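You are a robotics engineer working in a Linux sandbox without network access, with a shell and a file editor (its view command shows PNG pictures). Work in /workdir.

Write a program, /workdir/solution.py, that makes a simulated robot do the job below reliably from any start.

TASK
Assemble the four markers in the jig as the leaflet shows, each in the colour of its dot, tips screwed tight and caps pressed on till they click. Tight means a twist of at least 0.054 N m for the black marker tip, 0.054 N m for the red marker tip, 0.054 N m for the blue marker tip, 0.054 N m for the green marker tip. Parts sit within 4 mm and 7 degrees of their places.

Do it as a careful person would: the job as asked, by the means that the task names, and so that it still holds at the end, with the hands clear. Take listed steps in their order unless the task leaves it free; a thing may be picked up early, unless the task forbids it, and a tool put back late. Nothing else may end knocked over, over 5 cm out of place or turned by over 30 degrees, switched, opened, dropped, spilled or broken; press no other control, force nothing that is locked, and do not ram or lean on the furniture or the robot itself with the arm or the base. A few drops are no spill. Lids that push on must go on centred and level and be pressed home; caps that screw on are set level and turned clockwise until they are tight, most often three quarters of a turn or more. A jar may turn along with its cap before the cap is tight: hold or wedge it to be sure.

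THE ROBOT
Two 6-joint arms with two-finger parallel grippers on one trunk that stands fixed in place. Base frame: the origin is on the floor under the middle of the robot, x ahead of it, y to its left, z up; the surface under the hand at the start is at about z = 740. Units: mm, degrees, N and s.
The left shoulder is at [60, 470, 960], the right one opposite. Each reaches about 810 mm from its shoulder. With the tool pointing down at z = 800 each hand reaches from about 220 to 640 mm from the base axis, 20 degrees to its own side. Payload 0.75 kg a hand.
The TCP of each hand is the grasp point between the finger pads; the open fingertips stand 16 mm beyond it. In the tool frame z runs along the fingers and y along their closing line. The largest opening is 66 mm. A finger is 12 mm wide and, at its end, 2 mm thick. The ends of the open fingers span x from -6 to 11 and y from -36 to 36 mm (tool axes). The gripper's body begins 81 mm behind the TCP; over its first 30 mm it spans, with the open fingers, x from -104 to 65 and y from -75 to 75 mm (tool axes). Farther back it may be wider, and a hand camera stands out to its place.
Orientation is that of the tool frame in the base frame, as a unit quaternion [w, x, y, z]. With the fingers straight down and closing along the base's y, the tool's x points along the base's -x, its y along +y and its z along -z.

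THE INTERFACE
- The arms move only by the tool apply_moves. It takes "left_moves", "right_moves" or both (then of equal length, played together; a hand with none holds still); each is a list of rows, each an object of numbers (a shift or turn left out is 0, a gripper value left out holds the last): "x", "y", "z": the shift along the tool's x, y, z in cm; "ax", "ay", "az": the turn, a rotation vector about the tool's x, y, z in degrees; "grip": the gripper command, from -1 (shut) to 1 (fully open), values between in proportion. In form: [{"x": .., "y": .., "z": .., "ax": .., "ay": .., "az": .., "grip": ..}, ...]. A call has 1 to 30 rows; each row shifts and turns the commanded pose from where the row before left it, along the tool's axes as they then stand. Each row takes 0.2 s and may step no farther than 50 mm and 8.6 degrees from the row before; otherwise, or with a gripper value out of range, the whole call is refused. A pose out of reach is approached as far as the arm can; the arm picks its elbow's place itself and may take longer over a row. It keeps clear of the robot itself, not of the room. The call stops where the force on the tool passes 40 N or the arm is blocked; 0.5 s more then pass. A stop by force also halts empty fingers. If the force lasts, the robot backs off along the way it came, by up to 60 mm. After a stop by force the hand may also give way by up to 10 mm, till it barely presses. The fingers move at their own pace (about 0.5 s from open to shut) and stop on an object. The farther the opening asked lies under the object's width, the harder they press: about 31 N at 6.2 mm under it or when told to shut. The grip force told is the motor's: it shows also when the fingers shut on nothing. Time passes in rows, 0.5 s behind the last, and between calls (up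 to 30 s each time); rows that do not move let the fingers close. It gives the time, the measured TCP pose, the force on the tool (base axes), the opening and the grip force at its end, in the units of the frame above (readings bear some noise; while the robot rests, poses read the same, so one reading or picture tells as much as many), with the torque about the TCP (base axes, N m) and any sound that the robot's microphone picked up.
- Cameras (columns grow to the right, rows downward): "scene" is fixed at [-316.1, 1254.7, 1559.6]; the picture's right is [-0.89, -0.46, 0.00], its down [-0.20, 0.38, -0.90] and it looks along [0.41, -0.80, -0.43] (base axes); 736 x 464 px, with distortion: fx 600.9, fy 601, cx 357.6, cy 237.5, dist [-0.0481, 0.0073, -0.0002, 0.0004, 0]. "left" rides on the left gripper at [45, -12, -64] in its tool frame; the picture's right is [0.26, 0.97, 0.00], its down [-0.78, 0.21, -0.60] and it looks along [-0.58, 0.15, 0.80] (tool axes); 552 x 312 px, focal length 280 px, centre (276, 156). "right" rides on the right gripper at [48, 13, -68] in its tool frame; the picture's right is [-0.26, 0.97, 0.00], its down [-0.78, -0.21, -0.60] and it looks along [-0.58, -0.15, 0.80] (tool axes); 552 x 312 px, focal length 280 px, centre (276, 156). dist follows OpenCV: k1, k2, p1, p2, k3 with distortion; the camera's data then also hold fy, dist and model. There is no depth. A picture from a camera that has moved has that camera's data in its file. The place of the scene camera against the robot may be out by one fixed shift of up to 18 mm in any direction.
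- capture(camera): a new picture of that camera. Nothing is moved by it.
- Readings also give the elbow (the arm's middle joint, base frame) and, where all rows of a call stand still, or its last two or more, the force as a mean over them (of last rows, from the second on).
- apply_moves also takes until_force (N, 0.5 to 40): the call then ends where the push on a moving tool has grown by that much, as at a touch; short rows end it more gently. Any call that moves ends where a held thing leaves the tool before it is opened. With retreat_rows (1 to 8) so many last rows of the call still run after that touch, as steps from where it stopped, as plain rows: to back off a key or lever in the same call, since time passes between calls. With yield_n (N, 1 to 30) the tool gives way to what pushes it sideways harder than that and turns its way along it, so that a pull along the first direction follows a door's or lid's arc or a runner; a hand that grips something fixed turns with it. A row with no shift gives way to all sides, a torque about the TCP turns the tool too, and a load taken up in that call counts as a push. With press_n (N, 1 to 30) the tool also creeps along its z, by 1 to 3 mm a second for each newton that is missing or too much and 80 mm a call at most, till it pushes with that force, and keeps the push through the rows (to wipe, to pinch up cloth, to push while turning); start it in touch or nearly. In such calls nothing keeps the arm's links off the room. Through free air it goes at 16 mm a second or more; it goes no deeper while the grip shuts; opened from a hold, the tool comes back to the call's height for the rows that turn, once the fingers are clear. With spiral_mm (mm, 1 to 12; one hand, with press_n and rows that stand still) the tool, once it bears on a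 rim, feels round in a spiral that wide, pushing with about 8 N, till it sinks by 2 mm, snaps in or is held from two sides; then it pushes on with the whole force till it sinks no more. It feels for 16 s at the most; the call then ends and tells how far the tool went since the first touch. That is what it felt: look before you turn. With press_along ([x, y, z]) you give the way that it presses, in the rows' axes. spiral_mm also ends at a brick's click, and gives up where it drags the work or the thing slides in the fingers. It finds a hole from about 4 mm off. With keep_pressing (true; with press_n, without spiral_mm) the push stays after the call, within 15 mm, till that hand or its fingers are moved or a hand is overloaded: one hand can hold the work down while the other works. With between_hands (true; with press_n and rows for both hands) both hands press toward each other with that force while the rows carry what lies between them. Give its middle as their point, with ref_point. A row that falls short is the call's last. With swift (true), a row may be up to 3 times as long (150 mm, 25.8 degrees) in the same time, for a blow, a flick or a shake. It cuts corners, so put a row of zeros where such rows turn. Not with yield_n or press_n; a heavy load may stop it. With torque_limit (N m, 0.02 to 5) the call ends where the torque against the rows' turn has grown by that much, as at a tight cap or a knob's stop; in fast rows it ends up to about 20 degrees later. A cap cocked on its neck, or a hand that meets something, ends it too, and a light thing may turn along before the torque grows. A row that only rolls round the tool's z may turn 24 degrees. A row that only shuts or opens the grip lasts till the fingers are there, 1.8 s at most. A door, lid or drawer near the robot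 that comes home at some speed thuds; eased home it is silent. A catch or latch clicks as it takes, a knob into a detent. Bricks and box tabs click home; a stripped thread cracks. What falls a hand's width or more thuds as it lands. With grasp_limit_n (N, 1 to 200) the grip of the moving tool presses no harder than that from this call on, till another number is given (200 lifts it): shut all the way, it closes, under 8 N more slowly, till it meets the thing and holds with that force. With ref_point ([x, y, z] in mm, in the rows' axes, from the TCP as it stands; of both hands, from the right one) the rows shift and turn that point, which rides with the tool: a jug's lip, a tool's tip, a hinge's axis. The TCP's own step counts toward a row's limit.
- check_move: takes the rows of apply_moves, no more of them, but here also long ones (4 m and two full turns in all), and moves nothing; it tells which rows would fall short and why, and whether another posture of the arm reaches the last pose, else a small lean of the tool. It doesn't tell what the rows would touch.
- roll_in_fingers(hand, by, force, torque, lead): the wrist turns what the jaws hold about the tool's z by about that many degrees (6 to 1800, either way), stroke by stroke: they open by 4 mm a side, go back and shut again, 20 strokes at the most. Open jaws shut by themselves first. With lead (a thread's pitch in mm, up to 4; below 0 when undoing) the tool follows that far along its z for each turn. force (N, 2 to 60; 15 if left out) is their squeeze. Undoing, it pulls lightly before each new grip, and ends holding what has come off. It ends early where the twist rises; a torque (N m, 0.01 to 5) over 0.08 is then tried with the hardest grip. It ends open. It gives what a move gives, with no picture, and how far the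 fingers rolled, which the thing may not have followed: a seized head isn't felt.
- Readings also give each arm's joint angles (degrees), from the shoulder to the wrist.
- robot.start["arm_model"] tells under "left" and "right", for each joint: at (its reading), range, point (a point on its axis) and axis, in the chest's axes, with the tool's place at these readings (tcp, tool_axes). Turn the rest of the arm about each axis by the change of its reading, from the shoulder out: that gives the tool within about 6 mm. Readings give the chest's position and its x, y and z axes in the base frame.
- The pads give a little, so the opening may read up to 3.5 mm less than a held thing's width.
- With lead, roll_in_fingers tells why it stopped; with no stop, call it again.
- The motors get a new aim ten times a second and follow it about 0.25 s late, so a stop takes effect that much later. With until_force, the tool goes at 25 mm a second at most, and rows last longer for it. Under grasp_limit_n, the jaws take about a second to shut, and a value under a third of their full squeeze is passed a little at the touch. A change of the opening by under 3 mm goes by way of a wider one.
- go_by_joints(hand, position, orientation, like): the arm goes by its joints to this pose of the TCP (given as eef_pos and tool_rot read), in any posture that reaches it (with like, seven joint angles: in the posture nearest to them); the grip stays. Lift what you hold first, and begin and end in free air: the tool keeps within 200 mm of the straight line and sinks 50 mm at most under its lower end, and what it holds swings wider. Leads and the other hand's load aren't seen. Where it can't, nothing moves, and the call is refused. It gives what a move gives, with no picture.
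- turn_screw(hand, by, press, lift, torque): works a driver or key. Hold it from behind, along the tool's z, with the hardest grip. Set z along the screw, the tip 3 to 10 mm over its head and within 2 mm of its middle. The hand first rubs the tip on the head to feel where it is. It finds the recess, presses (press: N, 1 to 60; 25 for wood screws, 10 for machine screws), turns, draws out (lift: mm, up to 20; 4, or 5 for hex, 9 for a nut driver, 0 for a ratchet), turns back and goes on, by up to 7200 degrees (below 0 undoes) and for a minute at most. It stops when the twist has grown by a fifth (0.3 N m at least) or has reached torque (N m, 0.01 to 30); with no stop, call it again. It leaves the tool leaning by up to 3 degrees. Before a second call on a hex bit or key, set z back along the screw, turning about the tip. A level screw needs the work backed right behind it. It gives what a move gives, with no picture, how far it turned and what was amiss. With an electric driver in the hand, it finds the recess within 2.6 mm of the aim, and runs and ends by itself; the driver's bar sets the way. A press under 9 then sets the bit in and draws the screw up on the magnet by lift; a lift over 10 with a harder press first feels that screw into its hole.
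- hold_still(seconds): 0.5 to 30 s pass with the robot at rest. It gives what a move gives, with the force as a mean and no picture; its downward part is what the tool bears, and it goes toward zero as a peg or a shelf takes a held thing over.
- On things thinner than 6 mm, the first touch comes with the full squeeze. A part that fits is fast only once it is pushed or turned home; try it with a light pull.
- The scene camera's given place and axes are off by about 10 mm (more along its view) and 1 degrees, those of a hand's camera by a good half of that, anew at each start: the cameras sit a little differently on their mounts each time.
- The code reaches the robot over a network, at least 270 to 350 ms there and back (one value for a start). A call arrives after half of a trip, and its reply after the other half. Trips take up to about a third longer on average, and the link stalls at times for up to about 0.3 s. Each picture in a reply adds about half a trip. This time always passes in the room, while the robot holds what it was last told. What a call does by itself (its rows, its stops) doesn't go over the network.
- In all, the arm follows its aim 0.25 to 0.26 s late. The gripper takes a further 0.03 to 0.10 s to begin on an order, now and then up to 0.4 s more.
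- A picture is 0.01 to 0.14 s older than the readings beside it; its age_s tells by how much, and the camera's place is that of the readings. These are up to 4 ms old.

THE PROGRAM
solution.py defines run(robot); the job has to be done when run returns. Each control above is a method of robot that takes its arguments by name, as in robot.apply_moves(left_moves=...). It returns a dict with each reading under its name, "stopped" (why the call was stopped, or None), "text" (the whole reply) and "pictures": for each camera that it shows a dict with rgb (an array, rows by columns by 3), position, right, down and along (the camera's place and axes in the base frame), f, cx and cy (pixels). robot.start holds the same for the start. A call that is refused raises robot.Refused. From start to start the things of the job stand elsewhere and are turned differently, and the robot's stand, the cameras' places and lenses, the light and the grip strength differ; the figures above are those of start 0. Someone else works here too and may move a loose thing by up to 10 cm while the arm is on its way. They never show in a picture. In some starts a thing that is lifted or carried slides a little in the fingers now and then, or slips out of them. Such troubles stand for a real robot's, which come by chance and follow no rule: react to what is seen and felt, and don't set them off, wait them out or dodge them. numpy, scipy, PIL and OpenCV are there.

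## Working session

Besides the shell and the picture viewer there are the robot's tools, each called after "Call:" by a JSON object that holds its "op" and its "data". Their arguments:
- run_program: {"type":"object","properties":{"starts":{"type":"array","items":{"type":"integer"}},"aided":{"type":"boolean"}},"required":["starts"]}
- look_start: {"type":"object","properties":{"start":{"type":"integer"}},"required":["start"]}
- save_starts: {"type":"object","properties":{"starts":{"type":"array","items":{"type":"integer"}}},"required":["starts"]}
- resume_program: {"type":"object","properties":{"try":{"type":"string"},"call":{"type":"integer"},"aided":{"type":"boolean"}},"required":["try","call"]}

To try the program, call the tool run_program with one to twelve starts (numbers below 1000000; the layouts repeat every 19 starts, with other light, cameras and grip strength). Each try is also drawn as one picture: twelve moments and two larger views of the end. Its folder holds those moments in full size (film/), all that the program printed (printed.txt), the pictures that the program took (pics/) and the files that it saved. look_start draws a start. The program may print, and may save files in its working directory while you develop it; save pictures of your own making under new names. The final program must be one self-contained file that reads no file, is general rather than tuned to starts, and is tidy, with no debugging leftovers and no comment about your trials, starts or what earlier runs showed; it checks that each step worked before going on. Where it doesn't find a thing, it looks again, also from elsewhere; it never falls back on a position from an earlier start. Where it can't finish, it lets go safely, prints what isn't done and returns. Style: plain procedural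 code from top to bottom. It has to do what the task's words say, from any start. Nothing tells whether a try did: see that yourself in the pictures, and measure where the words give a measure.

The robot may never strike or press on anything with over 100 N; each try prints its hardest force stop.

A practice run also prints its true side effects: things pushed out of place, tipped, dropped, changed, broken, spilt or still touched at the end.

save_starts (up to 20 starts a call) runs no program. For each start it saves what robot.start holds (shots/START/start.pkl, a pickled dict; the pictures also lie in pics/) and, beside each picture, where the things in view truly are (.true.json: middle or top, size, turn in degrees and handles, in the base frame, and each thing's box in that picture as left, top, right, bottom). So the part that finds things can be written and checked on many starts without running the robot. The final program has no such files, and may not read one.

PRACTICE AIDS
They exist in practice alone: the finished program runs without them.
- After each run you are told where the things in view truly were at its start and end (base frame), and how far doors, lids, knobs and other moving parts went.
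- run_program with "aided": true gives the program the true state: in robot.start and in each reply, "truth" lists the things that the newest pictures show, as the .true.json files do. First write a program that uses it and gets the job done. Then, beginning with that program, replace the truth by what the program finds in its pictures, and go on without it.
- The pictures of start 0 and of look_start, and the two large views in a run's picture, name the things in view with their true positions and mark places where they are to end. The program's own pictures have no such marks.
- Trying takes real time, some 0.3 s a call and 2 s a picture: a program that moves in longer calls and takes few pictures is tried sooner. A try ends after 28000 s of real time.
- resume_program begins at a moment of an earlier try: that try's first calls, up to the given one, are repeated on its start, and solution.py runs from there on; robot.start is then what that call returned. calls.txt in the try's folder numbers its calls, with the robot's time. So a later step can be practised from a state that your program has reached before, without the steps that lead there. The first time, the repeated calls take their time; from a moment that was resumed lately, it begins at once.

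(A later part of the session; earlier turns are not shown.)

View /workdir/shots/0/pics/000_scene.png

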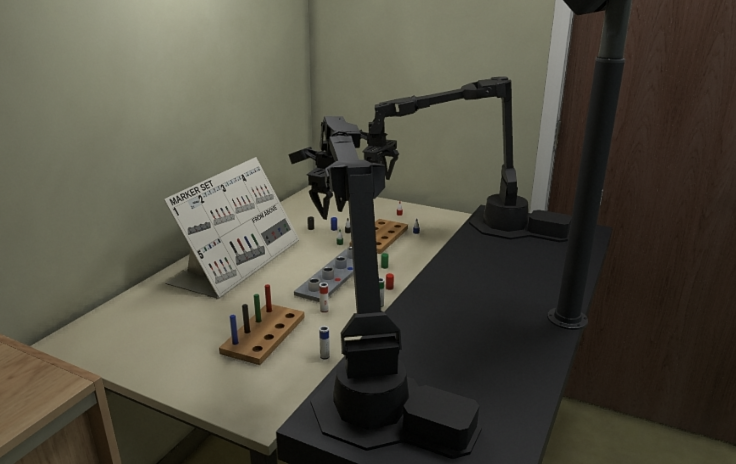

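```bash
cd /workdir; mkdir -p dev; cat > dev/layouts.py <<'E'
import json,pickle,numpy as np
for s in range(19):
    T={}
    for c in ['scene','left','right']:
        for t in json.load(open(f'shots/{s}/pics/000_{c}.true.json'))['things']:
            T[t['name']]=t
    d=pickle.load(open(f'shots/{s}/start.pkl','rb'))
    print('==',s,d['left_eef_pos'],d['right_eef_pos'],d['chest position'],d['pictures']['scene']['position'],len(T))
    for n in sorted(T,key=lambda n:n.split()[::-1]):
        t=T[n];print('  ',n,t['centre'],t['size'],t['yaw'],t['tilt'],t['foot_top_z'])
E
python3 dev/layouts.py; python3 -c "import matplotlib; print(matplotlib.__version__)"; pip list 2>/dev/null
```

```text
== 0 [342.9, 90.8, 1035.6] [404.4, -301.0, 984.4] [0.1, -0.1, 959.8] [-316.1 1254.7 1559.6] 16
   blue band barrel [279.0, 263.0, 779.0] [22.0, 22.0, 78.0] 127.0 0 [740.0, 818.0]
   green band barrel [264.0, -3.0, 779.0] [22.0, 22.0, 78.0] 76.0 0 [740.0, 818.0]
   red band barrel [382.0, 86.0, 779.0] [22.0, 22.0, 78.0] 1.0 0 [740.0, 818.0]
   black marker cap [692.0, -356.0, 760.0] [23.0, 23.0, 41.0] 82.0 0 [740.0, 781.0]
   blue marker cap [619.0, -388.0, 760.0] [23.0, 23.0, 41.0] -121.0 0 [740.0, 781.0]
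   green marker cap [347.0, -212.0, 760.0] [23.0, 23.0, 41.0] -163.0 0 [740.0, 781.0]
   red marker cap [281.0, -102.0, 760.0] [23.0, 23.0, 41.0] 175.0 0 [740.0, 781.0]
   black ink core [484.0, 281.0, 789.0] [14.0, 14.0, 86.0] -86.0 0 [746.0, 832.0]
   blue ink core [480.0, 333.0, 789.0] [14.0, 14.0, 86.0] -86.0 0 [746.0, 832.0]
   green ink core [488.0, 229.0, 789.0] [14.0, 14.0, 86.0] -86.0 0 [746.0, 832.0]
   red ink core [492.0, 178.0, 789.0] [14.0, 14.0, 86.0] -86.0 0 [746.0, 832.0]
   marker jig [450.0, -90.0, 761.0] [300.0, 90.0, 42.0] -90.0 0 [740.0, 782.0]
   black marker tip [565.0, -388.0, 766.0] [21.0, 21.0, 52.0] 168.0 0 [740.0, 792.0]
   blue marker tip [358.0, -489.0, 766.0] [21.0, 21.0, 52.0] -109.0 0 [740.0, 792.0]
   green marker tip [544.0, -294.0, 766.0] [21.0, 21.0, 52.0] 41.0 0 [740.0, 792.0]
   red marker tip [473.0, -611.0, 766.0] [21.0, 21.0, 52.0] -5.0 0 [740.0, 792.0]
== 1 [333.1, 119.9, 989.4] [380.1, -174.0, 985.8] [0.1, 0.0, 960.0] [ 275.3 1007.3 1096.3] 16
   black band barrel [313.0, 74.0, 779.0] [22.0, 22.0, 78.0] -101.0 0 [740.0, 818.0]
   blue band barrel [380.0, 567.0, 779.0] [22.0, 22.0, 78.0] 114.0 0 [740.0, 818.0]
   green band barrel [297.0, 364.0, 779.0] [22.0, 22.0, 78.0] -132.0 0 [740.0, 818.0]
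   red band barrel [573.0, 210.0, 779.0] [22.0, 22.0, 78.0] -141.0 0 [740.0, 818.0]
   black marker cap [362.0, -231.0, 760.0] [23.0, 23.0, 41.0] 99.0 0 [740.0, 781.0]
   blue marker cap [585.0, -349.0, 760.0] [23.0, 23.0, 41.0] -34.0 0 [740.0, 781.0]
   green marker cap [285.0, -198.0, 760.0] [23.0, 23.0, 41.0] -100.0 0 [740.0, 781.0]
   red marker cap [501.0, -411.0, 760.0] [23.0, 23.0, 41.0] -131.0 0 [740.0, 781.0]
   black ink core [500.0, 403.0, 789.0] [14.0, 14.0, 86.0] -92.0 0 [746.0, 832.0]
   blue ink core [502.0, 455.0, 789.0] [14.0, 14.0, 86.0] -92.0 0 [746.0, 832.0]
   green ink core [498.0, 351.0, 789.0] [14.0, 14.0, 86.0] -92.0 0 [746.0, 832.0]
   red ink core [496.0, 299.0, 789.0] [14.0, 14.0, 86.0] -92.0 0 [746.0, 832.0]
   marker jig [450.0, 60.0, 761.0] [300.0, 90.0, 42.0] -90.0 0 [740.0, 782.0]
   black marker tip [570.0, -435.0, 766.0] [21.0, 21.0, 52.0] -149.0 0 [740.0, 792.0]
   blue marker tip [347.0, -123.0, 766.0] [21.0, 21.0, 52.0] 39.0 0 [740.0, 792.0]
   red marker tip [374.0, -26.0, 766.0] [21.0, 21.0, 52.0] 52.0 0 [740.0, 792.0]
== 2 [322.4, 720.6, 1010.5] [329.8, -129.0, 1045.5] [-0.1, 0.0, 960.0] [ -66.6  984.3 1248.1] 16
   black band barrel [644.0, 319.0, 779.0] [22.0, 22.0, 78.0] -119.0 0 [740.0, 818.0]
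   blue band barrel [649.0, 479.0, 779.0] [22.0, 22.0, 78.0] 54.0 0 [740.0, 818.0]
   green band barrel [544.0, 322.0, 779.0] [22.0, 22.0, 78.0] -136.0 0 [740.0, 818.0]
   red band barrel [655.0, 179.0, 779.0] [22.0, 22.0, 78.0] -6.0 0 [740.0, 818.0]
   black marker cap [607.0, -30.0, 760.0] [23.0, 23.0, 41.0] -56.0 0 [740.0, 781.0]
   blue marker cap [469.0, 12.0, 760.0] [23.0, 23.0, 41.0] -36.0 0 [740.0, 781.0]
   red marker cap [344.0, -125.0, 760.0] [23.0, 23.0, 41.0] 161.0 0 [740.0, 781.0]
   black ink core [450.0, 359.0, 789.0] [14.0, 14.0, 86.0] -88.0 0 [746.0, 832.0]
   blue ink core [448.0, 411.0, 789.0] [14.0, 14.0, 86.0] -88.0 0 [746.0, 832.0]
   green ink core [452.0, 308.0, 789.0] [14.0, 14.0, 86.0] -88.0 0 [746.0, 832.0]
   red ink core [453.0, 256.0, 789.0] [14.0, 14.0, 86.0] -88.0 0 [746.0, 832.0]
   marker jig [443.0, 121.0, 761.0] [300.0, 90.0, 42.0] 12.0 0 [740.0, 782.0]
   black marker tip [587.0, -421.0, 766.0] [21.0, 21.0, 52.0] 28.0 0 [740.0, 792.0]
   blue marker tip [332.0, -288.0, 766.0] [21.0, 21.0, 52.0] -146.0 0 [740.0, 792.0]
   green marker tip [625.0, -243.0, 766.0] [21.0, 21.0, 52.0] -151.0 0 [740.0, 792.0]
   red marker tip [713.0, -304.0, 766.0] [21.0, 21.0, 52.0] -172.0 0 [740.0, 792.0]
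== 3 [388.7, 154.3, 954.4] [312.0, -167.6, 1059.8] [0.0, 0.1, 959.8] [  69.2  753.7 1184.1] 16
   black band barrel [591.0, 342.0, 779.0] [22.0, 22.0, 78.0] 47.0 0 [740.0, 818.0]
   blue band barrel [348.0, 178.0, 779.0] [22.0, 22.0, 78.0] 29.0 0 [740.0, 818.0]
   green band barrel [581.0, 281.0, 779.0] [22.0, 22.0, 78.0] -43.0 0 [740.0, 818.0]
   red band barrel [476.0, 374.0, 779.0] [22.0, 22.0, 78.0] -110.0 0 [740.0, 818.0]
   black marker cap [536.0, 37.0, 760.0] [23.0, 23.0, 41.0] 141.0 0 [740.0, 781.0]
   blue marker cap [286.0, -216.0, 760.0] [23.0, 23.0, 41.0] -20.0 0 [740.0, 781.0]
   red marker cap [509.0, -425.0, 760.0] [23.0, 23.0, 41.0] -19.0 0 [740.0, 781.0]
   black ink core [433.0, 349.0, 789.0] [14.0, 14.0, 86.0] -94.0 0 [746.0, 832.0]
   blue ink core [436.0, 401.0, 789.0] [14.0, 14.0, 86.0] -94.0 0 [746.0, 832.0]
   green ink core [430.0, 297.0, 789.0] [14.0, 14.0, 86.0] -94.0 0 [746.0, 832.0]
   red ink core [427.0, 245.0, 789.0] [14.0, 14.0, 86.0] -94.0 0 [746.0, 832.0]
   marker jig [450.0, 10.0, 761.0] [300.0, 90.0, 42.0] -90.0 0 [740.0, 782.0]
   black marker tip [551.0, -379.0, 766.0] [21.0, 21.0, 52.0] 30.0 0 [740.0, 792.0]
   blue marker tip [300.0, -326.0, 766.0] [21.0, 21.0, 52.0] 117.0 0 [740.0, 792.0]
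   green marker tip [350.0, -170.0, 766.0] [21.0, 21.0, 52.0] 40.0 0 [740.0, 792.0]
   red marker tip [283.0, -275.0, 766.0] [21.0, 21.0, 52.0] 48.0 0 [740.0, 792.0]
== 4 [364.5, 205.3, 1042.0] [349.1, -56.6, 1011.7] [0.0, 0.0, 960.0] [  60.7  714.3 1293.7] 16
   black band barrel [619.0, 359.0, 779.0] [22.0, 22.0, 78.0] -19.0 0 [740.0, 818.0]
   blue band barrel [345.0, 341.0, 779.0] [22.0, 22.0, 78.0] -32.0 0 [740.0, 818.0]
   green band barrel [651.0, 433.0, 779.0] [22.0, 22.0, 78.0] 38.0 0 [740.0, 818.0]
   red band barrel [593.0, 434.0, 779.0] [22.0, 22.0, 78.0] -86.0 0 [740.0, 818.0]
   black marker cap [639.0, -30.0, 760.0] [23.0, 23.0, 41.0] -53.0 0 [740.0, 781.0]
   blue marker cap [327.0, -222.0, 760.0] [23.0, 23.0, 41.0] -177.0 0 [740.0, 781.0]
   red marker cap [662.0, -170.0, 760.0] [23.0, 23.0, 41.0] -55.0 0 [740.0, 781.0]
   black ink core [506.0, 418.0, 789.0] [14.0, 14.0, 86.0] -90.0 0 [746.0, 832.0]
   blue ink core [506.0, 470.0, 789.0] [14.0, 14.0, 86.0] -90.0 0 [746.0, 832.0]
   green ink core [506.0, 366.0, 789.0] [14.0, 14.0, 86.0] -90.0 0 [746.0, 832.0]
   red ink core [506.0, 314.0, 789.0] [14.0, 14.0, 86.0] -90.0 0 [746.0, 832.0]
   marker jig [507.0, 83.0, 761.0] [300.0, 90.0, 42.0] 111.0 0 [740.0, 782.0]
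   black marker tip [644.0, -333.0, 766.0] [21.0, 21.0, 52.0] 87.0 0 [740.0, 792.0]
   blue marker tip [358.0, -50.0, 766.0] [21.0, 21.0, 52.0] -130.0 0 [740.0, 792.0]
   green marker tip [348.0, 64.0, 766.0] [21.0, 21.0, 52.0] 64.0 0 [740.0, 792.0]
   red marker tip [657.0, -386.0, 766.0] [21.0, 21.0, 52.0] -86.0 0 [740.0, 792.0]
== 5 [320.4, 151.4, 1018.5] [338.4, -103.1, 997.8] [0.0, -0.2, 960.3] [  18.5 1065.3 1632.5] 16
   black band barrel [571.0, 270.0, 779.0] [22.0, 22.0, 78.0] -170.0 0 [740.0, 818.0]
   blue band barrel [588.0, 378.0, 779.0] [22.0, 22.0, 78.0] -158.0 0 [740.0, 818.0]
   green band barrel [556.0, 451.0, 779.0] [22.0, 22.0, 78.0] 79.0 0 [740.0, 818.0]
   red band barrel [556.0, 496.0, 779.0] [22.0, 22.0, 78.0] 16.0 0 [740.0, 818.0]
   black marker cap [380.0, -183.0, 760.0] [23.0, 23.0, 41.0] 20.0 0 [740.0, 781.0]
   blue marker cap [618.0, -101.0, 760.0] [23.0, 23.0, 41.0] -36.0 0 [740.0, 781.0]
   red marker cap [378.0, -111.0, 760.0] [23.0, 23.0, 41.0] 126.0 0 [740.0, 781.0]
   black ink core [409.0, 260.0, 789.0] [14.0, 14.0, 86.0] -93.0 0 [746.0, 832.0]
   blue ink core [412.0, 312.0, 789.0] [14.0, 14.0, 86.0] -93.0 0 [746.0, 832.0]
   green ink core [406.0, 208.0, 789.0] [14.0, 14.0, 86.0] -93.0 0 [746.0, 832.0]
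   red ink core [403.0, 156.0, 789.0] [14.0, 14.0, 86.0] -93.0 0 [746.0, 832.0]
   marker jig [500.0, 10.0, 761.0] [300.0, 90.0, 42.0] -90.0 0 [740.0, 782.0]
   black marker tip [683.0, -333.0, 766.0] [21.0, 21.0, 52.0] -72.0 0 [740.0, 792.0]
   blue marker tip [645.0, -417.0, 766.0] [21.0, 21.0, 52.0] -82.0 0 [740.0, 792.0]
   green marker tip [416.0, 18.0, 766.0] [21.0, 21.0, 52.0] -63.0 0 [740.0, 792.0]
   red marker tip [401.0, -234.0, 766.0] [21.0, 21.0, 52.0] -146.0 0 [740.0, 792.0]
== 6 [329.3, 131.1, 1052.9] [333.1, -120.2, 1008.6] [-0.0, 0.1, 960.0] [  83.6 1105.9 1254.1] 16
   black band barrel [434.0, 383.0, 779.0] [22.0, 22.0, 78.0] -56.0 0 [740.0, 818.0]
   blue band barrel [333.0, 262.0, 779.0] [22.0, 22.0, 78.0] 22.0 0 [740.0, 818.0]
   green band barrel [562.0, -67.0, 779.0] [22.0, 22.0, 78.0] 75.0 0 [740.0, 818.0]
   red band barrel [411.0, 164.0, 779.0] [22.0, 22.0, 78.0] -76.0 0 [740.0, 818.0]
   black marker cap [709.0, -297.0, 760.0] [23.0, 23.0, 41.0] -91.0 0 [740.0, 781.0]
   blue marker cap [542.0, -14.0, 760.0] [23.0, 23.0, 41.0] 11.0 0 [740.0, 781.0]
   red marker cap [348.0, -236.0, 760.0] [23.0, 23.0, 41.0] -94.0 0 [740.0, 781.0]
   black ink core [566.0, 299.0, 789.0] [14.0, 14.0, 86.0] -92.0 0 [746.0, 832.0]
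   blue ink core [568.0, 351.0, 789.0] [14.0, 14.0, 86.0] -92.0 0 [746.0, 832.0]
   green ink core [564.0, 247.0, 789.0] [14.0, 14.0, 86.0] -92.0 0 [746.0, 832.0]
   red ink core [562.0, 195.0, 789.0] [14.0, 14.0, 86.0] -92.0 0 [746.0, 832.0]
   marker jig [450.0, -40.0, 761.0] [300.0, 90.0, 42.0] -90.0 0 [740.0, 782.0]
   black marker tip [545.0, -248.0, 766.0] [21.0, 21.0, 52.0] -172.0 0 [740.0, 792.0]
   blue marker tip [309.0, -373.0, 766.0] [21.0, 21.0, 52.0] -73.0 0 [740.0, 792.0]
   green marker tip [324.0, -67.0, 766.0] [21.0, 21.0, 52.0] -116.0 0 [740.0, 792.0]
   red marker tip [337.0, -536.0, 766.0] [21.0, 21.0, 52.0] -21.0 0 [740.0, 792.0]
== 7 [383.0, 167.7, 981.1] [267.5, -112.0, 1083.4] [-0.2, -0.1, 959.9] [   4.9 1132.7 1243.4] 16
   black band barrel [609.0, 32.0, 779.0] [22.0, 22.0, 78.0] -104.0 0 [740.0, 818.0]
   blue band barrel [399.0, 386.0, 779.0] [22.0, 22.0, 78.0] -52.0 0 [740.0, 818.0]
   green band barrel [491.0, 284.0, 779.0] [22.0, 22.0, 78.0] 91.0 0 [740.0, 818.0]
   red band barrel [458.0, 361.0, 779.0] [22.0, 22.0, 78.0] 37.0 0 [740.0, 818.0]
   black marker cap [393.0, -359.0, 760.0] [23.0, 23.0, 41.0] 132.0 0 [740.0, 781.0]
   blue marker cap [620.0, -363.0, 760.0] [23.0, 23.0, 41.0] 42.0 0 [740.0, 781.0]
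   red marker cap [646.0, -152.0, 760.0] [23.0, 23.0, 41.0] 111.0 0 [740.0, 781.0]
   black ink core [621.0, 374.0, 789.0] [14.0, 14.0, 86.0] -92.0 0 [746.0, 832.0]
   blue ink core [623.0, 426.0, 789.0] [14.0, 14.0, 86.0] -92.0 0 [746.0, 832.0]
   green ink core [619.0, 322.0, 789.0] [14.0, 14.0, 86.0] -92.0 0 [746.0, 832.0]
   red ink core [617.0, 270.0, 789.0] [14.0, 14.0, 86.0] -92.0 0 [746.0, 832.0]
   marker jig [429.0, 33.0, 761.0] [300.0, 90.0, 42.0] -87.0 0 [740.0, 782.0]
   black marker tip [600.0, -72.0, 766.0] [21.0, 21.0, 52.0] 78.0 0 [740.0, 792.0]
   blue marker tip [347.0, -308.0, 766.0] [21.0, 21.0, 52.0] 86.0 0 [740.0, 792.0]
   green marker tip [667.0, -404.0, 766.0] [21.0, 21.0, 52.0] -171.0 0 [740.0, 792.0]
   red marker tip [599.0, -207.0, 766.0] [21.0, 21.0, 52.0] 124.0 0 [740.0, 792.0]
== 8 [325.8, 138.7, 1018.9] [377.0, -181.0, 990.5] [-0.1, -0.0, 960.0] [ 208.8  824.8 1226.1] 16
   black band barrel [599.0, 211.0, 779.0] [22.0, 22.0, 78.0] 121.0 0 [740.0, 818.0]
   blue band barrel [609.0, 383.0, 779.0] [22.0, 22.0, 78.0] 176.0 0 [740.0, 818.0]
   green band barrel [554.0, 300.0, 779.0] [22.0, 22.0, 78.0] 149.0 0 [740.0, 818.0]
   red band barrel [520.0, 174.0, 779.0] [22.0, 22.0, 78.0] -118.0 0 [740.0, 818.0]
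   black marker cap [343.0, -142.0, 760.0] [23.0, 23.0, 41.0] -66.0 0 [740.0, 781.0]
   blue marker cap [331.0, -247.0, 760.0] [23.0, 23.0, 41.0] 106.0 0 [740.0, 781.0]
   red marker cap [296.0, -426.0, 760.0] [23.0, 23.0, 41.0] -103.0 0 [740.0, 781.0]
   black ink core [426.0, 266.0, 789.0] [14.0, 14.0, 86.0] -110.0 0 [746.0, 832.0]
   blue ink core [444.0, 315.0, 789.0] [14.0, 14.0, 86.0] -110.0 0 [746.0, 832.0]
   green ink core [408.0, 217.0, 789.0] [14.0, 14.0, 86.0] -110.0 0 [746.0, 832.0]
   red ink core [391.0, 169.0, 789.0] [14.0, 14.0, 86.0] -110.0 0 [746.0, 832.0]
   marker jig [450.0, -40.0, 761.0] [300.0, 90.0, 42.0] -90.0 0 [740.0, 782.0]
   black marker tip [342.0, -92.0, 766.0] [21.0, 21.0, 52.0] 139.0 0 [740.0, 792.0]
   blue marker tip [324.0, -49.0, 766.0] [21.0, 21.0, 52.0] 13.0 0 [740.0, 792.0]
   green marker tip [581.0, -14.0, 766.0] [21.0, 21.0, 52.0] 28.0 0 [740.0, 792.0]
   red marker tip [559.0, -474.0, 766.0] [21.0, 21.0, 52.0] 75.0 0 [740.0, 792.0]
== 9 [356.5, 219.9, 1066.3] [342.8, -86.7, 1009.6] [0.0, 0.0, 960.0] [ 101.5 1003.2 1116.3] 16
   black band barrel [396.0, 88.0, 779.0] [22.0, 22.0, 78.0] -44.0 0 [740.0, 818.0]
   blue band barrel [583.0, 328.0, 779.0] [22.0, 22.0, 78.0] 55.0 0 [740.0, 818.0]
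   green band barrel [429.0, 561.0, 779.0] [22.0, 22.0, 78.0] -13.0 0 [740.0, 818.0]
   red band barrel [670.0, 268.0, 779.0] [22.0, 22.0, 78.0] 75.0 0 [740.0, 818.0]
   black marker cap [614.0, -223.0, 760.0] [23.0, 23.0, 41.0] 134.0 0 [740.0, 781.0]
   blue marker cap [642.0, 74.0, 760.0] [23.0, 23.0, 41.0] 6.0 0 [740.0, 781.0]
   red marker cap [348.0, -72.0, 760.0] [23.0, 23.0, 41.0] -147.0 0 [740.0, 781.0]
   black ink core [497.0, 373.0, 789.0] [14.0, 14.0, 86.0] -94.0 0 [746.0, 832.0]
   blue ink core [501.0, 425.0, 789.0] [14.0, 14.0, 86.0] -94.0 0 [746.0, 832.0]
   green ink core [494.0, 321.0, 789.0] [14.0, 14.0, 86.0] -94.0 0 [746.0, 832.0]
   red ink core [491.0, 269.0, 789.0] [14.0, 14.0, 86.0] -94.0 0 [746.0, 832.0]
   marker jig [500.0, 60.0, 761.0] [300.0, 90.0, 42.0] -90.0 0 [740.0, 782.0]
   black marker tip [357.0, -392.0, 766.0] [21.0, 21.0, 52.0] 31.0 0 [740.0, 792.0]
   blue marker tip [702.0, -365.0, 766.0] [21.0, 21.0, 52.0] 149.0 0 [740.0, 792.0]
   green marker tip [368.0, -135.0, 766.0] [21.0, 21.0, 52.0] 85.0 0 [740.0, 792.0]
   red marker tip [617.0, -310.0, 766.0] [21.0, 21.0, 52.0] -153.0 0 [740.0, 792.0]
== 10 [334.6, 116.8, 1037.7] [365.0, -204.4, 1036.2] [-0.1, 0.1, 960.1] [-274.9  451.1 1056.7] 16
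   black band barrel [311.0, 173.0, 779.0] [22.0, 22.0, 78.0] -13.0 0 [740.0, 818.0]
   blue band barrel [573.0, 252.0, 779.0] [22.0, 22.0, 78.0] 35.0 0 [740.0, 818.0]
   green band barrel [372.0, 101.0, 779.0] [22.0, 22.0, 78.0] -158.0 0 [740.0, 818.0]
   red band barrel [666.0, 257.0, 779.0] [22.0, 22.0, 78.0] 154.0 0 [740.0, 818.0]
   black marker cap [374.0, -315.0, 760.0] [23.0, 23.0, 41.0] 28.0 0 [740.0, 781.0]
   blue marker cap [544.0, -139.0, 760.0] [23.0, 23.0, 41.0] 1.0 0 [740.0, 781.0]
   red marker cap [467.0, -235.0, 760.0] [23.0, 23.0, 41.0] -163.0 0 [740.0, 781.0]
   black ink core [498.0, 245.0, 789.0] [14.0, 14.0, 86.0] -90.0 0 [746.0, 832.0]
   blue ink core [497.0, 297.0, 789.0] [14.0, 14.0, 86.0] -90.0 0 [746.0, 832.0]
   green ink core [498.0, 193.0, 789.0] [14.0, 14.0, 86.0] -90.0 0 [746.0, 832.0]
   red ink core [498.0, 141.0, 789.0] [14.0, 14.0, 86.0] -90.0 0 [746.0, 832.0]
   marker jig [522.0, -34.0, 761.0] [300.0, 90.0, 42.0] 10.0 0 [740.0, 782.0]
   black marker tip [325.0, -412.0, 766.0] [21.0, 21.0, 52.0] 164.0 0 [740.0, 792.0]
   blue marker tip [538.0, -533.0, 766.0] [21.0, 21.0, 52.0] -166.0 0 [740.0, 792.0]
   green marker tip [530.0, -225.0, 766.0] [21.0, 21.0, 52.0] -77.0 0 [740.0, 792.0]
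   red marker tip [627.0, -304.0, 766.0] [21.0, 21.0, 52.0] 104.0 0 [740.0, 792.0]
== 11 [330.3, 127.9, 1041.2] [370.9, -193.5, 982.4] [0.1, -0.0, 960.1] [-530.7 1153.5 1613.4] 16
   black band barrel [398.0, -40.0, 779.0] [22.0, 22.0, 78.0] 139.0 0 [740.0, 818.0]
   blue band barrel [440.0, 100.0, 779.0] [22.0, 22.0, 78.0] -112.0 0 [740.0, 818.0]
   green band barrel [633.0, 240.0, 779.0] [22.0, 22.0, 78.0] -144.0 0 [740.0, 818.0]
   red band barrel [395.0, 400.0, 779.0] [22.0, 22.0, 78.0] -91.0 0 [740.0, 818.0]
   black marker cap [651.0, -203.0, 760.0] [23.0, 23.0, 41.0] 40.0 0 [740.0, 781.0]
   blue marker cap [510.0, -512.0, 760.0] [23.0, 23.0, 41.0] 85.0 0 [740.0, 781.0]
   red marker cap [361.0, -131.0, 760.0] [23.0, 23.0, 41.0] -48.0 0 [740.0, 781.0]
   black ink core [516.0, 280.0, 789.0] [14.0, 14.0, 86.0] -91.0 0 [746.0, 832.0]
   blue ink core [516.0, 332.0, 789.0] [14.0, 14.0, 86.0] -91.0 0 [746.0, 832.0]
   green ink core [515.0, 228.0, 789.0] [14.0, 14.0, 86.0] -91.0 0 [746.0, 832.0]
   red ink core [514.0, 176.0, 789.0] [14.0, 14.0, 86.0] -91.0 0 [746.0, 832.0]
   marker jig [542.0, -33.0, 761.0] [300.0, 90.0, 42.0] -100.0 0 [740.0, 782.0]
   black marker tip [383.0, -447.0, 766.0] [21.0, 21.0, 52.0] -144.0 0 [740.0, 792.0]
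   blue marker tip [596.0, -299.0, 766.0] [21.0, 21.0, 52.0] 138.0 0 [740.0, 792.0]
   green marker tip [512.0, -221.0, 766.0] [21.0, 21.0, 52.0] 48.0 0 [740.0, 792.0]
   red marker tip [659.0, -370.0, 766.0] [21.0, 21.0, 52.0] 52.0 0 [740.0, 792.0]
== 12 [341.9, 92.8, 982.0] [353.8, -223.9, 1046.7] [-0.1, -0.0, 959.9] [ 131.5  825.3 1266.2] 16
   black band barrel [538.0, 420.0, 779.0] [22.0, 22.0, 78.0] -152.0 0 [740.0, 818.0]
   blue band barrel [620.0, 112.0, 779.0] [22.0, 22.0, 78.0] 58.0 0 [740.0, 818.0]
   green band barrel [274.0, 243.0, 779.0] [22.0, 22.0, 78.0] -170.0 0 [740.0, 818.0]
   red band barrel [341.0, 127.0, 779.0] [22.0, 22.0, 78.0] -88.0 0 [740.0, 818.0]
   black marker cap [578.0, -178.0, 760.0] [23.0, 23.0, 41.0] 128.0 0 [740.0, 781.0]
   blue marker cap [286.0, -383.0, 760.0] [23.0, 23.0, 41.0] -1.0 0 [740.0, 781.0]
   red marker cap [352.0, -299.0, 760.0] [23.0, 23.0, 41.0] 148.0 0 [740.0, 781.0]
   black ink core [497.0, 265.0, 789.0] [14.0, 14.0, 86.0] -91.0 0 [746.0, 832.0]
   blue ink core [497.0, 317.0, 789.0] [14.0, 14.0, 86.0] -91.0 0 [746.0, 832.0]
   green ink core [496.0, 213.0, 789.0] [14.0, 14.0, 86.0] -91.0 0 [746.0, 832.0]
   red ink core [496.0, 161.0, 789.0] [14.0, 14.0, 86.0] -91.0 0 [746.0, 832.0]
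   marker jig [450.0, -40.0, 761.0] [300.0, 90.0, 42.0] -90.0 0 [740.0, 782.0]
   black marker tip [680.0, -399.0, 766.0] [21.0, 21.0, 52.0] -38.0 0 [740.0, 792.0]
   blue marker tip [694.0, -277.0, 766.0] [21.0, 21.0, 52.0] 119.0 0 [740.0, 792.0]
   green marker tip [347.0, 63.0, 766.0] [21.0, 21.0, 52.0] 121.0 0 [740.0, 792.0]
   red marker tip [557.0, -25.0, 766.0] [21.0, 21.0, 52.0] 86.0 0 [740.0, 792.0]
== 13 [285.6, 52.0, 1081.1] [351.1, -228.6, 1075.5] [0.1, 0.2, 960.0] [  30.6  -99.  2100.3] 16
   black band barrel [611.0, 68.0, 779.0] [22.0, 22.0, 78.0] -134.0 0 [740.0, 818.0]
   blue band barrel [535.0, 15.0, 779.0] [22.0, 22.0, 78.0] 58.0 0 [740.0, 818.0]
   green band barrel [297.0, 260.0, 779.0] [22.0, 22.0, 78.0] 6.0 0 [740.0, 818.0]
   red band barrel [597.0, 168.0, 779.0] [22.0, 22.0, 78.0] 163.0 0 [740.0, 818.0]
   black marker cap [301.0, -406.0, 760.0] [23.0, 23.0, 41.0] 126.0 0 [740.0, 781.0]
   blue marker cap [322.0, -119.0, 760.0] [23.0, 23.0, 41.0] 154.0 0 [740.0, 781.0]
   red marker cap [376.0, -251.0, 760.0] [23.0, 23.0, 41.0] -100.0 0 [740.0, 781.0]
   black ink core [461.0, 262.0, 789.0] [14.0, 14.0, 86.0] -82.0 0 [746.0, 832.0]
   blue ink core [454.0, 313.0, 789.0] [14.0, 14.0, 86.0] -82.0 0 [746.0, 832.0]
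   green ink core [468.0, 210.0, 789.0] [14.0, 14.0, 86.0] -82.0 0 [746.0, 832.0]
   red ink core [475.0, 159.0, 789.0] [14.0, 14.0, 86.0] -82.0 0 [746.0, 832.0]
   marker jig [450.0, -90.0, 761.0] [300.0, 90.0, 42.0] -90.0 0 [740.0, 782.0]
   black marker tip [569.0, -220.0, 766.0] [21.0, 21.0, 52.0] 90.0 0 [740.0, 792.0]
   blue marker tip [380.0, -538.0, 766.0] [21.0, 21.0, 52.0] -45.0 0 [740.0, 792.0]
   green marker tip [602.0, -497.0, 766.0] [21.0, 21.0, 52.0] 88.0 0 [740.0, 792.0]
   red marker tip [552.0, -92.0, 766.0] [21.0, 21.0, 52.0] 147.0 0 [740.0, 792.0]
== 14 [387.0, 158.9, 981.6] [385.9, -160.7, 975.5] [-0.1, 0.1, 960.2] [  93.6 1237.7 1208.7] 16
   black band barrel [323.0, 163.0, 779.0] [22.0, 22.0, 78.0] -138.0 0 [740.0, 818.0]
   blue band barrel [551.0, -78.0, 779.0] [22.0, 22.0, 78.0] 84.0 0 [740.0, 818.0]
   green band barrel [409.0, 486.0, 779.0] [22.0, 22.0, 78.0] -88.0 0 [740.0, 818.0]
   red band barrel [428.0, 333.0, 779.0] [22.0, 22.0, 78.0] -133.0 0 [740.0, 818.0]
   black marker cap [336.0, -149.0, 760.0] [23.0, 23.0, 41.0] -25.0 0 [740.0, 781.0]
   blue marker cap [559.0, -491.0, 760.0] [23.0, 23.0, 41.0] 41.0 0 [740.0, 781.0]
   red marker cap [546.0, -171.0, 760.0] [23.0, 23.0, 41.0] -30.0 0 [740.0, 781.0]
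   black ink core [559.0, 265.0, 789.0] [14.0, 14.0, 86.0] -96.0 0 [746.0, 832.0]
   blue ink core [564.0, 316.0, 789.0] [14.0, 14.0, 86.0] -96.0 0 [746.0, 832.0]
   green ink core [554.0, 213.0, 789.0] [14.0, 14.0, 86.0] -96.0 0 [746.0, 832.0]
   red ink core [549.0, 161.0, 789.0] [14.0, 14.0, 86.0] -96.0 0 [746.0, 832.0]
   marker jig [450.0, -40.0, 761.0] [300.0, 90.0, 42.0] -90.0 0 [740.0, 782.0]
   black marker tip [300.0, -231.0, 766.0] [21.0, 21.0, 52.0] 127.0 0 [740.0, 792.0]
   blue marker tip [609.0, -171.0, 766.0] [21.0, 21.0, 52.0] -90.0 0 [740.0, 792.0]
   green marker tip [557.0, -246.0, 766.0] [21.0, 21.0, 52.0] 111.0 0 [740.0, 792.0]
   red marker tip [486.0, -546.0, 766.0] [21.0, 21.0, 52.0] 24.0 0 [740.0, 792.0]
== 15 [349.2, 58.3, 1016.9] [366.8, -290.6, 1071.4] [0.0, -0.1, 960.1] [ 138.5  809.1 1092.8] 16
   black band barrel [349.0, 214.0, 779.0] [22.0, 22.0, 78.0] 85.0 0 [740.0, 818.0]
   blue band barrel [550.0, 380.0, 779.0] [22.0, 22.0, 78.0] -69.0 0 [740.0, 818.0]
   green band barrel [279.0, 21.0, 779.0] [22.0, 22.0, 78.0] -102.0 0 [740.0, 818.0]
   red band barrel [603.0, 320.0, 779.0] [22.0, 22.0, 78.0] -18.0 0 [740.0, 818.0]
   black marker cap [299.0, -152.0, 760.0] [23.0, 23.0, 41.0] 177.0 0 [740.0, 781.0]
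   blue marker cap [536.0, 18.0, 760.0] [23.0, 23.0, 41.0] 131.0 0 [740.0, 781.0]
   red marker cap [566.0, -540.0, 760.0] [23.0, 23.0, 41.0] 146.0 0 [740.0, 781.0]
   black ink core [466.0, 289.0, 789.0] [14.0, 14.0, 86.0] -90.0 0 [746.0, 832.0]
   blue ink core [466.0, 341.0, 789.0] [14.0, 14.0, 86.0] -90.0 0 [746.0, 832.0]
   green ink core [467.0, 237.0, 789.0] [14.0, 14.0, 86.0] -90.0 0 [746.0, 832.0]
   red ink core [467.0, 185.0, 789.0] [14.0, 14.0, 86.0] -90.0 0 [746.0, 832.0]
   marker jig [450.0, -40.0, 761.0] [300.0, 90.0, 42.0] -90.0 0 [740.0, 782.0]
   black marker tip [365.0, -444.0, 766.0] [21.0, 21.0, 52.0] 17.0 0 [740.0, 792.0]
   blue marker tip [557.0, -235.0, 766.0] [21.0, 21.0, 52.0] -85.0 0 [740.0, 792.0]
   green marker tip [317.0, -371.0, 766.0] [21.0, 21.0, 52.0] -168.0 0 [740.0, 792.0]
   red marker tip [652.0, -197.0, 766.0] [21.0, 21.0, 52.0] 127.0 0 [740.0, 792.0]
== 16 [279.6, 77.6, 1072.3] [354.0, -222.4, 1079.7] [-0.0, 0.1, 960.0] [  49.5  699.4 1246.6] 16
   black band barrel [392.0, 358.0, 779.0] [22.0, 22.0, 78.0] -76.0 0 [740.0, 818.0]
   blue band barrel [285.0, 142.0, 779.0] [22.0, 22.0, 78.0] -156.0 0 [740.0, 818.0]
   green band barrel [452.0, 347.0, 779.0] [22.0, 22.0, 78.0] 12.0 0 [740.0, 818.0]
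   red band barrel [288.0, 202.0, 779.0] [22.0, 22.0, 78.0] -32.0 0 [740.0, 818.0]
   black marker cap [305.0, -243.0, 760.0] [23.0, 23.0, 41.0] 42.0 0 [740.0, 781.0]
   blue marker cap [387.0, -610.0, 760.0] [23.0, 23.0, 41.0] 85.0 0 [740.0, 781.0]
   red marker cap [483.0, -231.0, 760.0] [23.0, 23.0, 41.0] 31.0 0 [740.0, 781.0]
   black ink core [572.0, 207.0, 789.0] [14.0, 14.0, 86.0] -94.0 0 [746.0, 832.0]
   blue ink core [576.0, 259.0, 789.0] [14.0, 14.0, 86.0] -94.0 0 [746.0, 832.0]
   green ink core [568.0, 155.0, 789.0] [14.0, 14.0, 86.0] -94.0 0 [746.0, 832.0]
   red ink core [564.0, 103.0, 789.0] [14.0, 14.0, 86.0] -94.0 0 [746.0, 832.0]
   marker jig [410.0, -59.0, 761.0] [300.0, 90.0, 42.0] -157.0 0 [740.0, 782.0]
   black marker tip [309.0, -403.0, 766.0] [21.0, 21.0, 52.0] -94.0 0 [740.0, 792.0]
   blue marker tip [422.0, -244.0, 766.0] [21.0, 21.0, 52.0] 101.0 0 [740.0, 792.0]
   green marker tip [547.0, -254.0, 766.0] [21.0, 21.0, 52.0] -59.0 0 [740.0, 792.0]
   red marker tip [399.0, -537.0, 766.0] [21.0, 21.0, 52.0] -142.0 0 [740.0, 792.0]
== 17 [323.1, 145.5, 1032.0] [328.6, -133.3, 1024.6] [0.0, -0.0, 960.0] [ -12.3  766.2 1190.4] 16
   black band barrel [548.0, 133.0, 779.0] [22.0, 22.0, 78.0] 132.0 0 [740.0, 818.0]
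   blue band barrel [490.0, 33.0, 779.0] [22.0, 22.0, 78.0] 179.0 0 [740.0, 818.0]
   green band barrel [340.0, 216.0, 779.0] [22.0, 22.0, 78.0] 117.0 0 [740.0, 818.0]
   red band barrel [584.0, 273.0, 779.0] [22.0, 22.0, 78.0] -51.0 0 [740.0, 818.0]
   black marker cap [327.0, -146.0, 760.0] [23.0, 23.0, 41.0] 99.0 0 [740.0, 781.0]
   blue marker cap [509.0, -66.0, 760.0] [23.0, 23.0, 41.0] 123.0 0 [740.0, 781.0]
   red marker cap [566.0, -451.0, 760.0] [23.0, 23.0, 41.0] 114.0 0 [740.0, 781.0]
   black ink core [510.0, 361.0, 789.0] [14.0, 14.0, 86.0] -73.0 0 [746.0, 832.0]
   blue ink core [494.0, 411.0, 789.0] [14.0, 14.0, 86.0] -73.0 0 [746.0, 832.0]
   green ink core [525.0, 312.0, 789.0] [14.0, 14.0, 86.0] -73.0 0 [746.0, 832.0]
   red ink core [540.0, 262.0, 789.0] [14.0, 14.0, 86.0] -73.0 0 [746.0, 832.0]
   marker jig [400.0, 10.0, 761.0] [300.0, 90.0, 42.0] -90.0 0 [740.0, 782.0]
   black marker tip [533.0, -329.0, 766.0] [21.0, 21.0, 52.0] -79.0 0 [740.0, 792.0]
   blue marker tip [500.0, -280.0, 766.0] [21.0, 21.0, 52.0] 45.0 0 [740.0, 792.0]
   green marker tip [510.0, -18.0, 766.0] [21.0, 21.0, 52.0] -150.0 0 [740.0, 792.0]
   red marker tip [493.0, -159.0, 766.0] [21.0, 21.0, 52.0] -160.0 0 [740.0, 792.0]
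== 18 [350.7, 49.3, 1014.1] [402.7, -229.4, 1016.0] [-0.1, -0.1, 960.2] [  64.2 1193.3 1164.2] 16
   black band barrel [560.0, 122.0, 779.0] [22.0, 22.0, 78.0] 113.0 0 [740.0, 818.0]
   blue band barrel [659.0, 364.0, 779.0] [22.0, 22.0, 78.0] -28.0 0 [740.0, 818.0]
   green band barrel [587.0, -32.0, 779.0] [22.0, 22.0, 78.0] -153.0 0 [740.0, 818.0]
   red band barrel [368.0, 153.0, 779.0] [22.0, 22.0, 78.0] 27.0 0 [740.0, 818.0]
   black marker cap [294.0, -306.0, 760.0] [23.0, 23.0, 41.0] 100.0 0 [740.0, 781.0]
   blue marker cap [677.0, -483.0, 760.0] [23.0, 23.0, 41.0] -140.0 0 [740.0, 781.0]
   red marker cap [347.0, -465.0, 760.0] [23.0, 23.0, 41.0] -69.0 0 [740.0, 781.0]
   black ink core [403.0, 299.0, 789.0] [14.0, 14.0, 86.0] -105.0 0 [746.0, 832.0]
   blue ink core [416.0, 349.0, 789.0] [14.0, 14.0, 86.0] -105.0 0 [746.0, 832.0]
   green ink core [389.0, 249.0, 789.0] [14.0, 14.0, 86.0] -105.0 0 [746.0, 832.0]
   red ink core [375.0, 199.0, 789.0] [14.0, 14.0, 86.0] -105.0 0 [746.0, 832.0]
   marker jig [450.0, -40.0, 761.0] [300.0, 90.0, 42.0] -90.0 0 [740.0, 782.0]
   black marker tip [304.0, -232.0, 766.0] [21.0, 21.0, 52.0] -136.0 0 [740.0, 792.0]
   blue marker tip [628.0, -378.0, 766.0] [21.0, 21.0, 52.0] -28.0 0 [740.0, 792.0]
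   green marker tip [673.0, -336.0, 766.0] [21.0, 21.0, 52.0] 127.0 0 [740.0, 792.0]
   red marker tip [337.0, 12.0, 766.0] [21.0, 21.0, 52.0] -160.0 0 [740.0, 792.0]Traceback (most recent call last):
  File "<string>", line 1, in <module>
    import matplotlib; print(matplotlib.__version__)
    ^^^^^^^^^^^^^^^^^
ModuleNotFoundError: No module named 'matplotlib'
```

```bash
cd /workdir; python3 -c "
import cv2,numpy as np
ims=[cv2.imread(f'shots/{s}/pics/000_scene.png') for s in range(1,7)]
cv2.imwrite('dev/m.png',np.vstack([np.hstack(ims[i:i+2]) for i in (0,2,4)]))
"
```

```text
(no output)
```

View /workdir/dev/m.png

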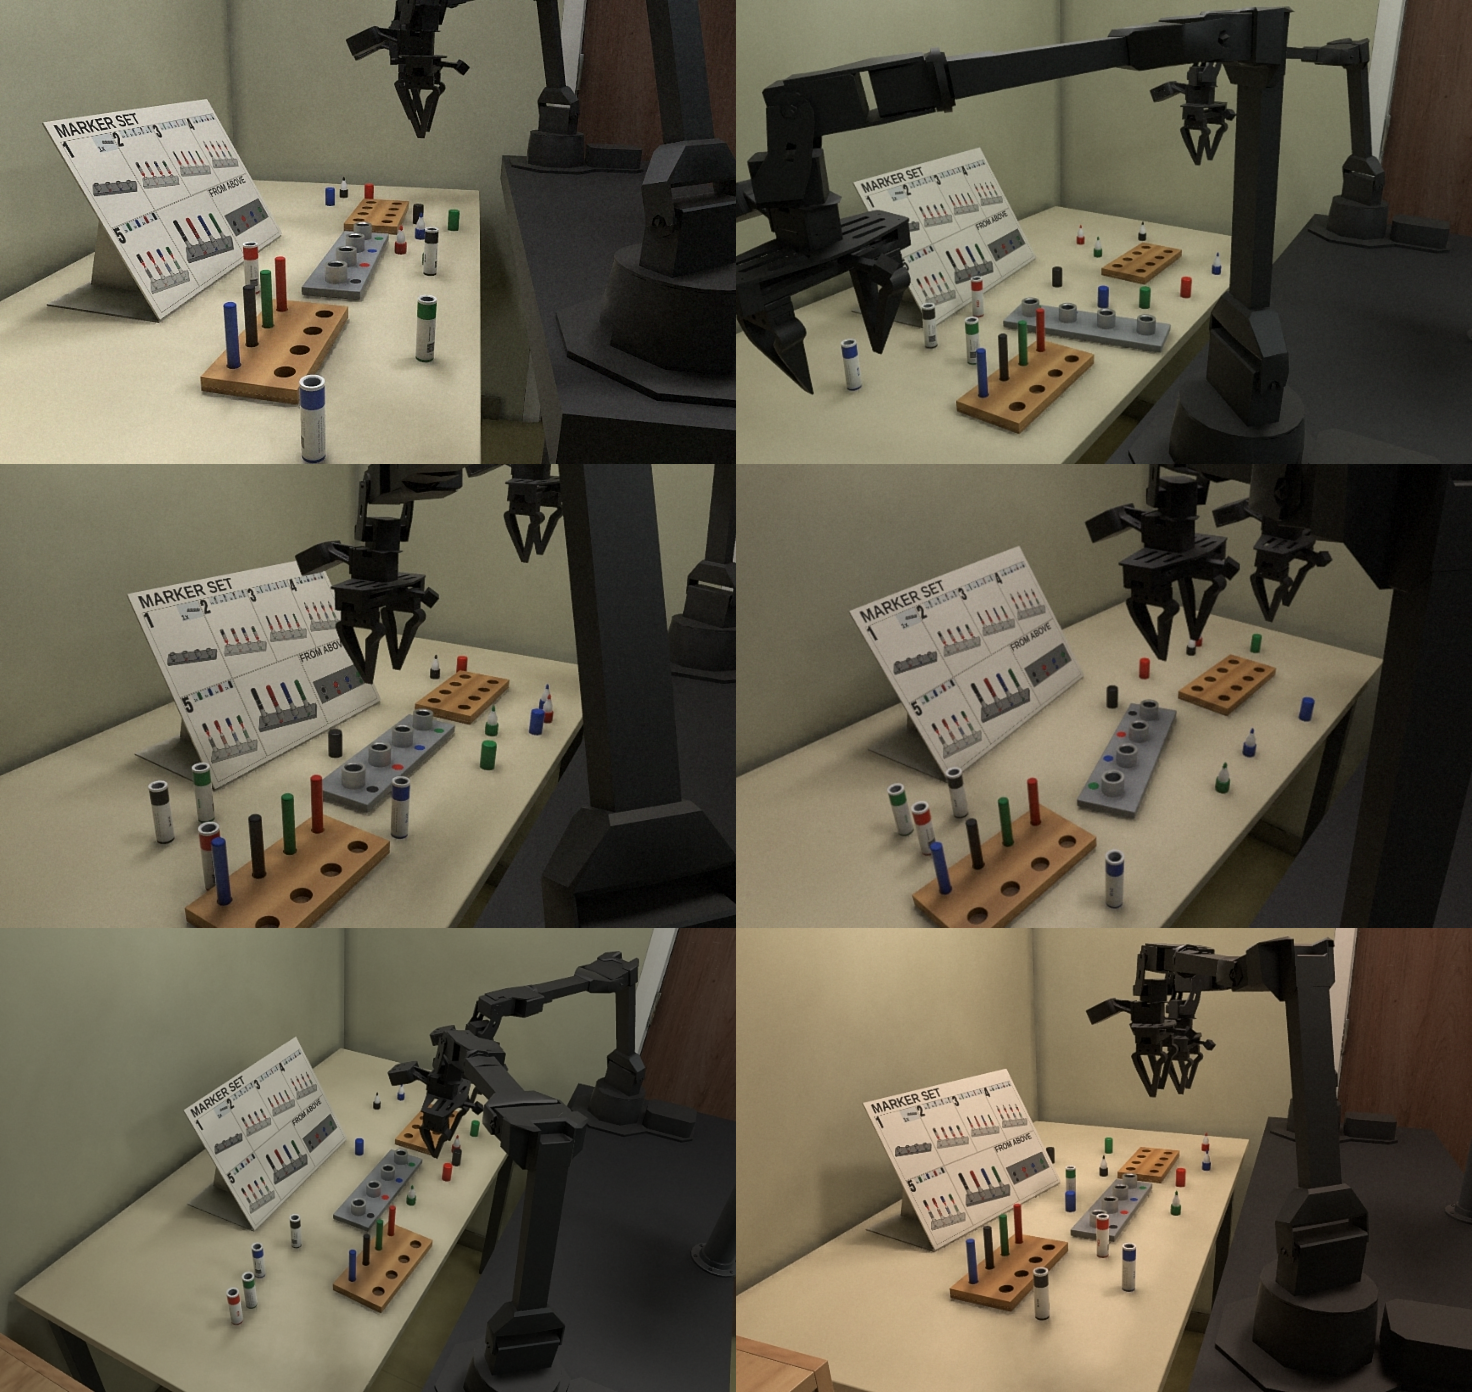

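Call:
{"op": "look_start", "data": {"start": 3}}

```text
clock: 0.0
left_eef_pos: [388.7, 154.3, 954.4]
left_tool_rot: [-0.004, 0.001, 1.0, 0.004]
left_ft_force: [0.7, 0.1, 0.7]
left_moment: [-0.03, 0.01, 0.01]
left_grip_width: 66.0
left_grip_force: 0.1
left_joint angles: [43.9, 21.4, 0.0, 80.8, 0.0, 78.5, 43.7]
left_elbow: [179.1, 356.1, 1218.0]
right_eef_pos: [312.0, -167.6, 1059.8]
right_tool_rot: [-0.005, -0.001, 1.0, -0.003]
right_ft_force: [0.1, -0.2, 0.6]
right_moment: [0.01, 0.02, -0.01]
right_grip_width: 66.0
right_grip_force: 0.0
right_joint angles: [50.1, 7.0, 0.0, 81.3, 0.2, 92.3, 50.0]
right_elbow: [121.0, -397.1, 1251.1]
chest position: [0.0, 0.1, 959.8]
chest axes: [[1.0, 0.0, 0.0], [0.0, 1.0, 0.0], [0.0, 0.0, 1.0]]
pictures: runs/002_start3/pics/000_scene.png, runs/002_start3/pics/000_right.png, runs/002_start3/pics/000_left.png
```

```bash
cd /workdir; python3 -c "
import cv2,numpy as np
ims=[cv2.imread(f'shots/{s}/pics/000_scene.png') for s in range(7,19)]
cv2.imwrite('dev/m.png',np.vstack([np.hstack(ims[i:i+2]) for i in (0,2,4)]))
cv2.imwrite('dev/m2.png',np.vstack([np.hstack(ims[i:i+2]) for i in (6,8,10)]))
"
```

```text
(no output)
```

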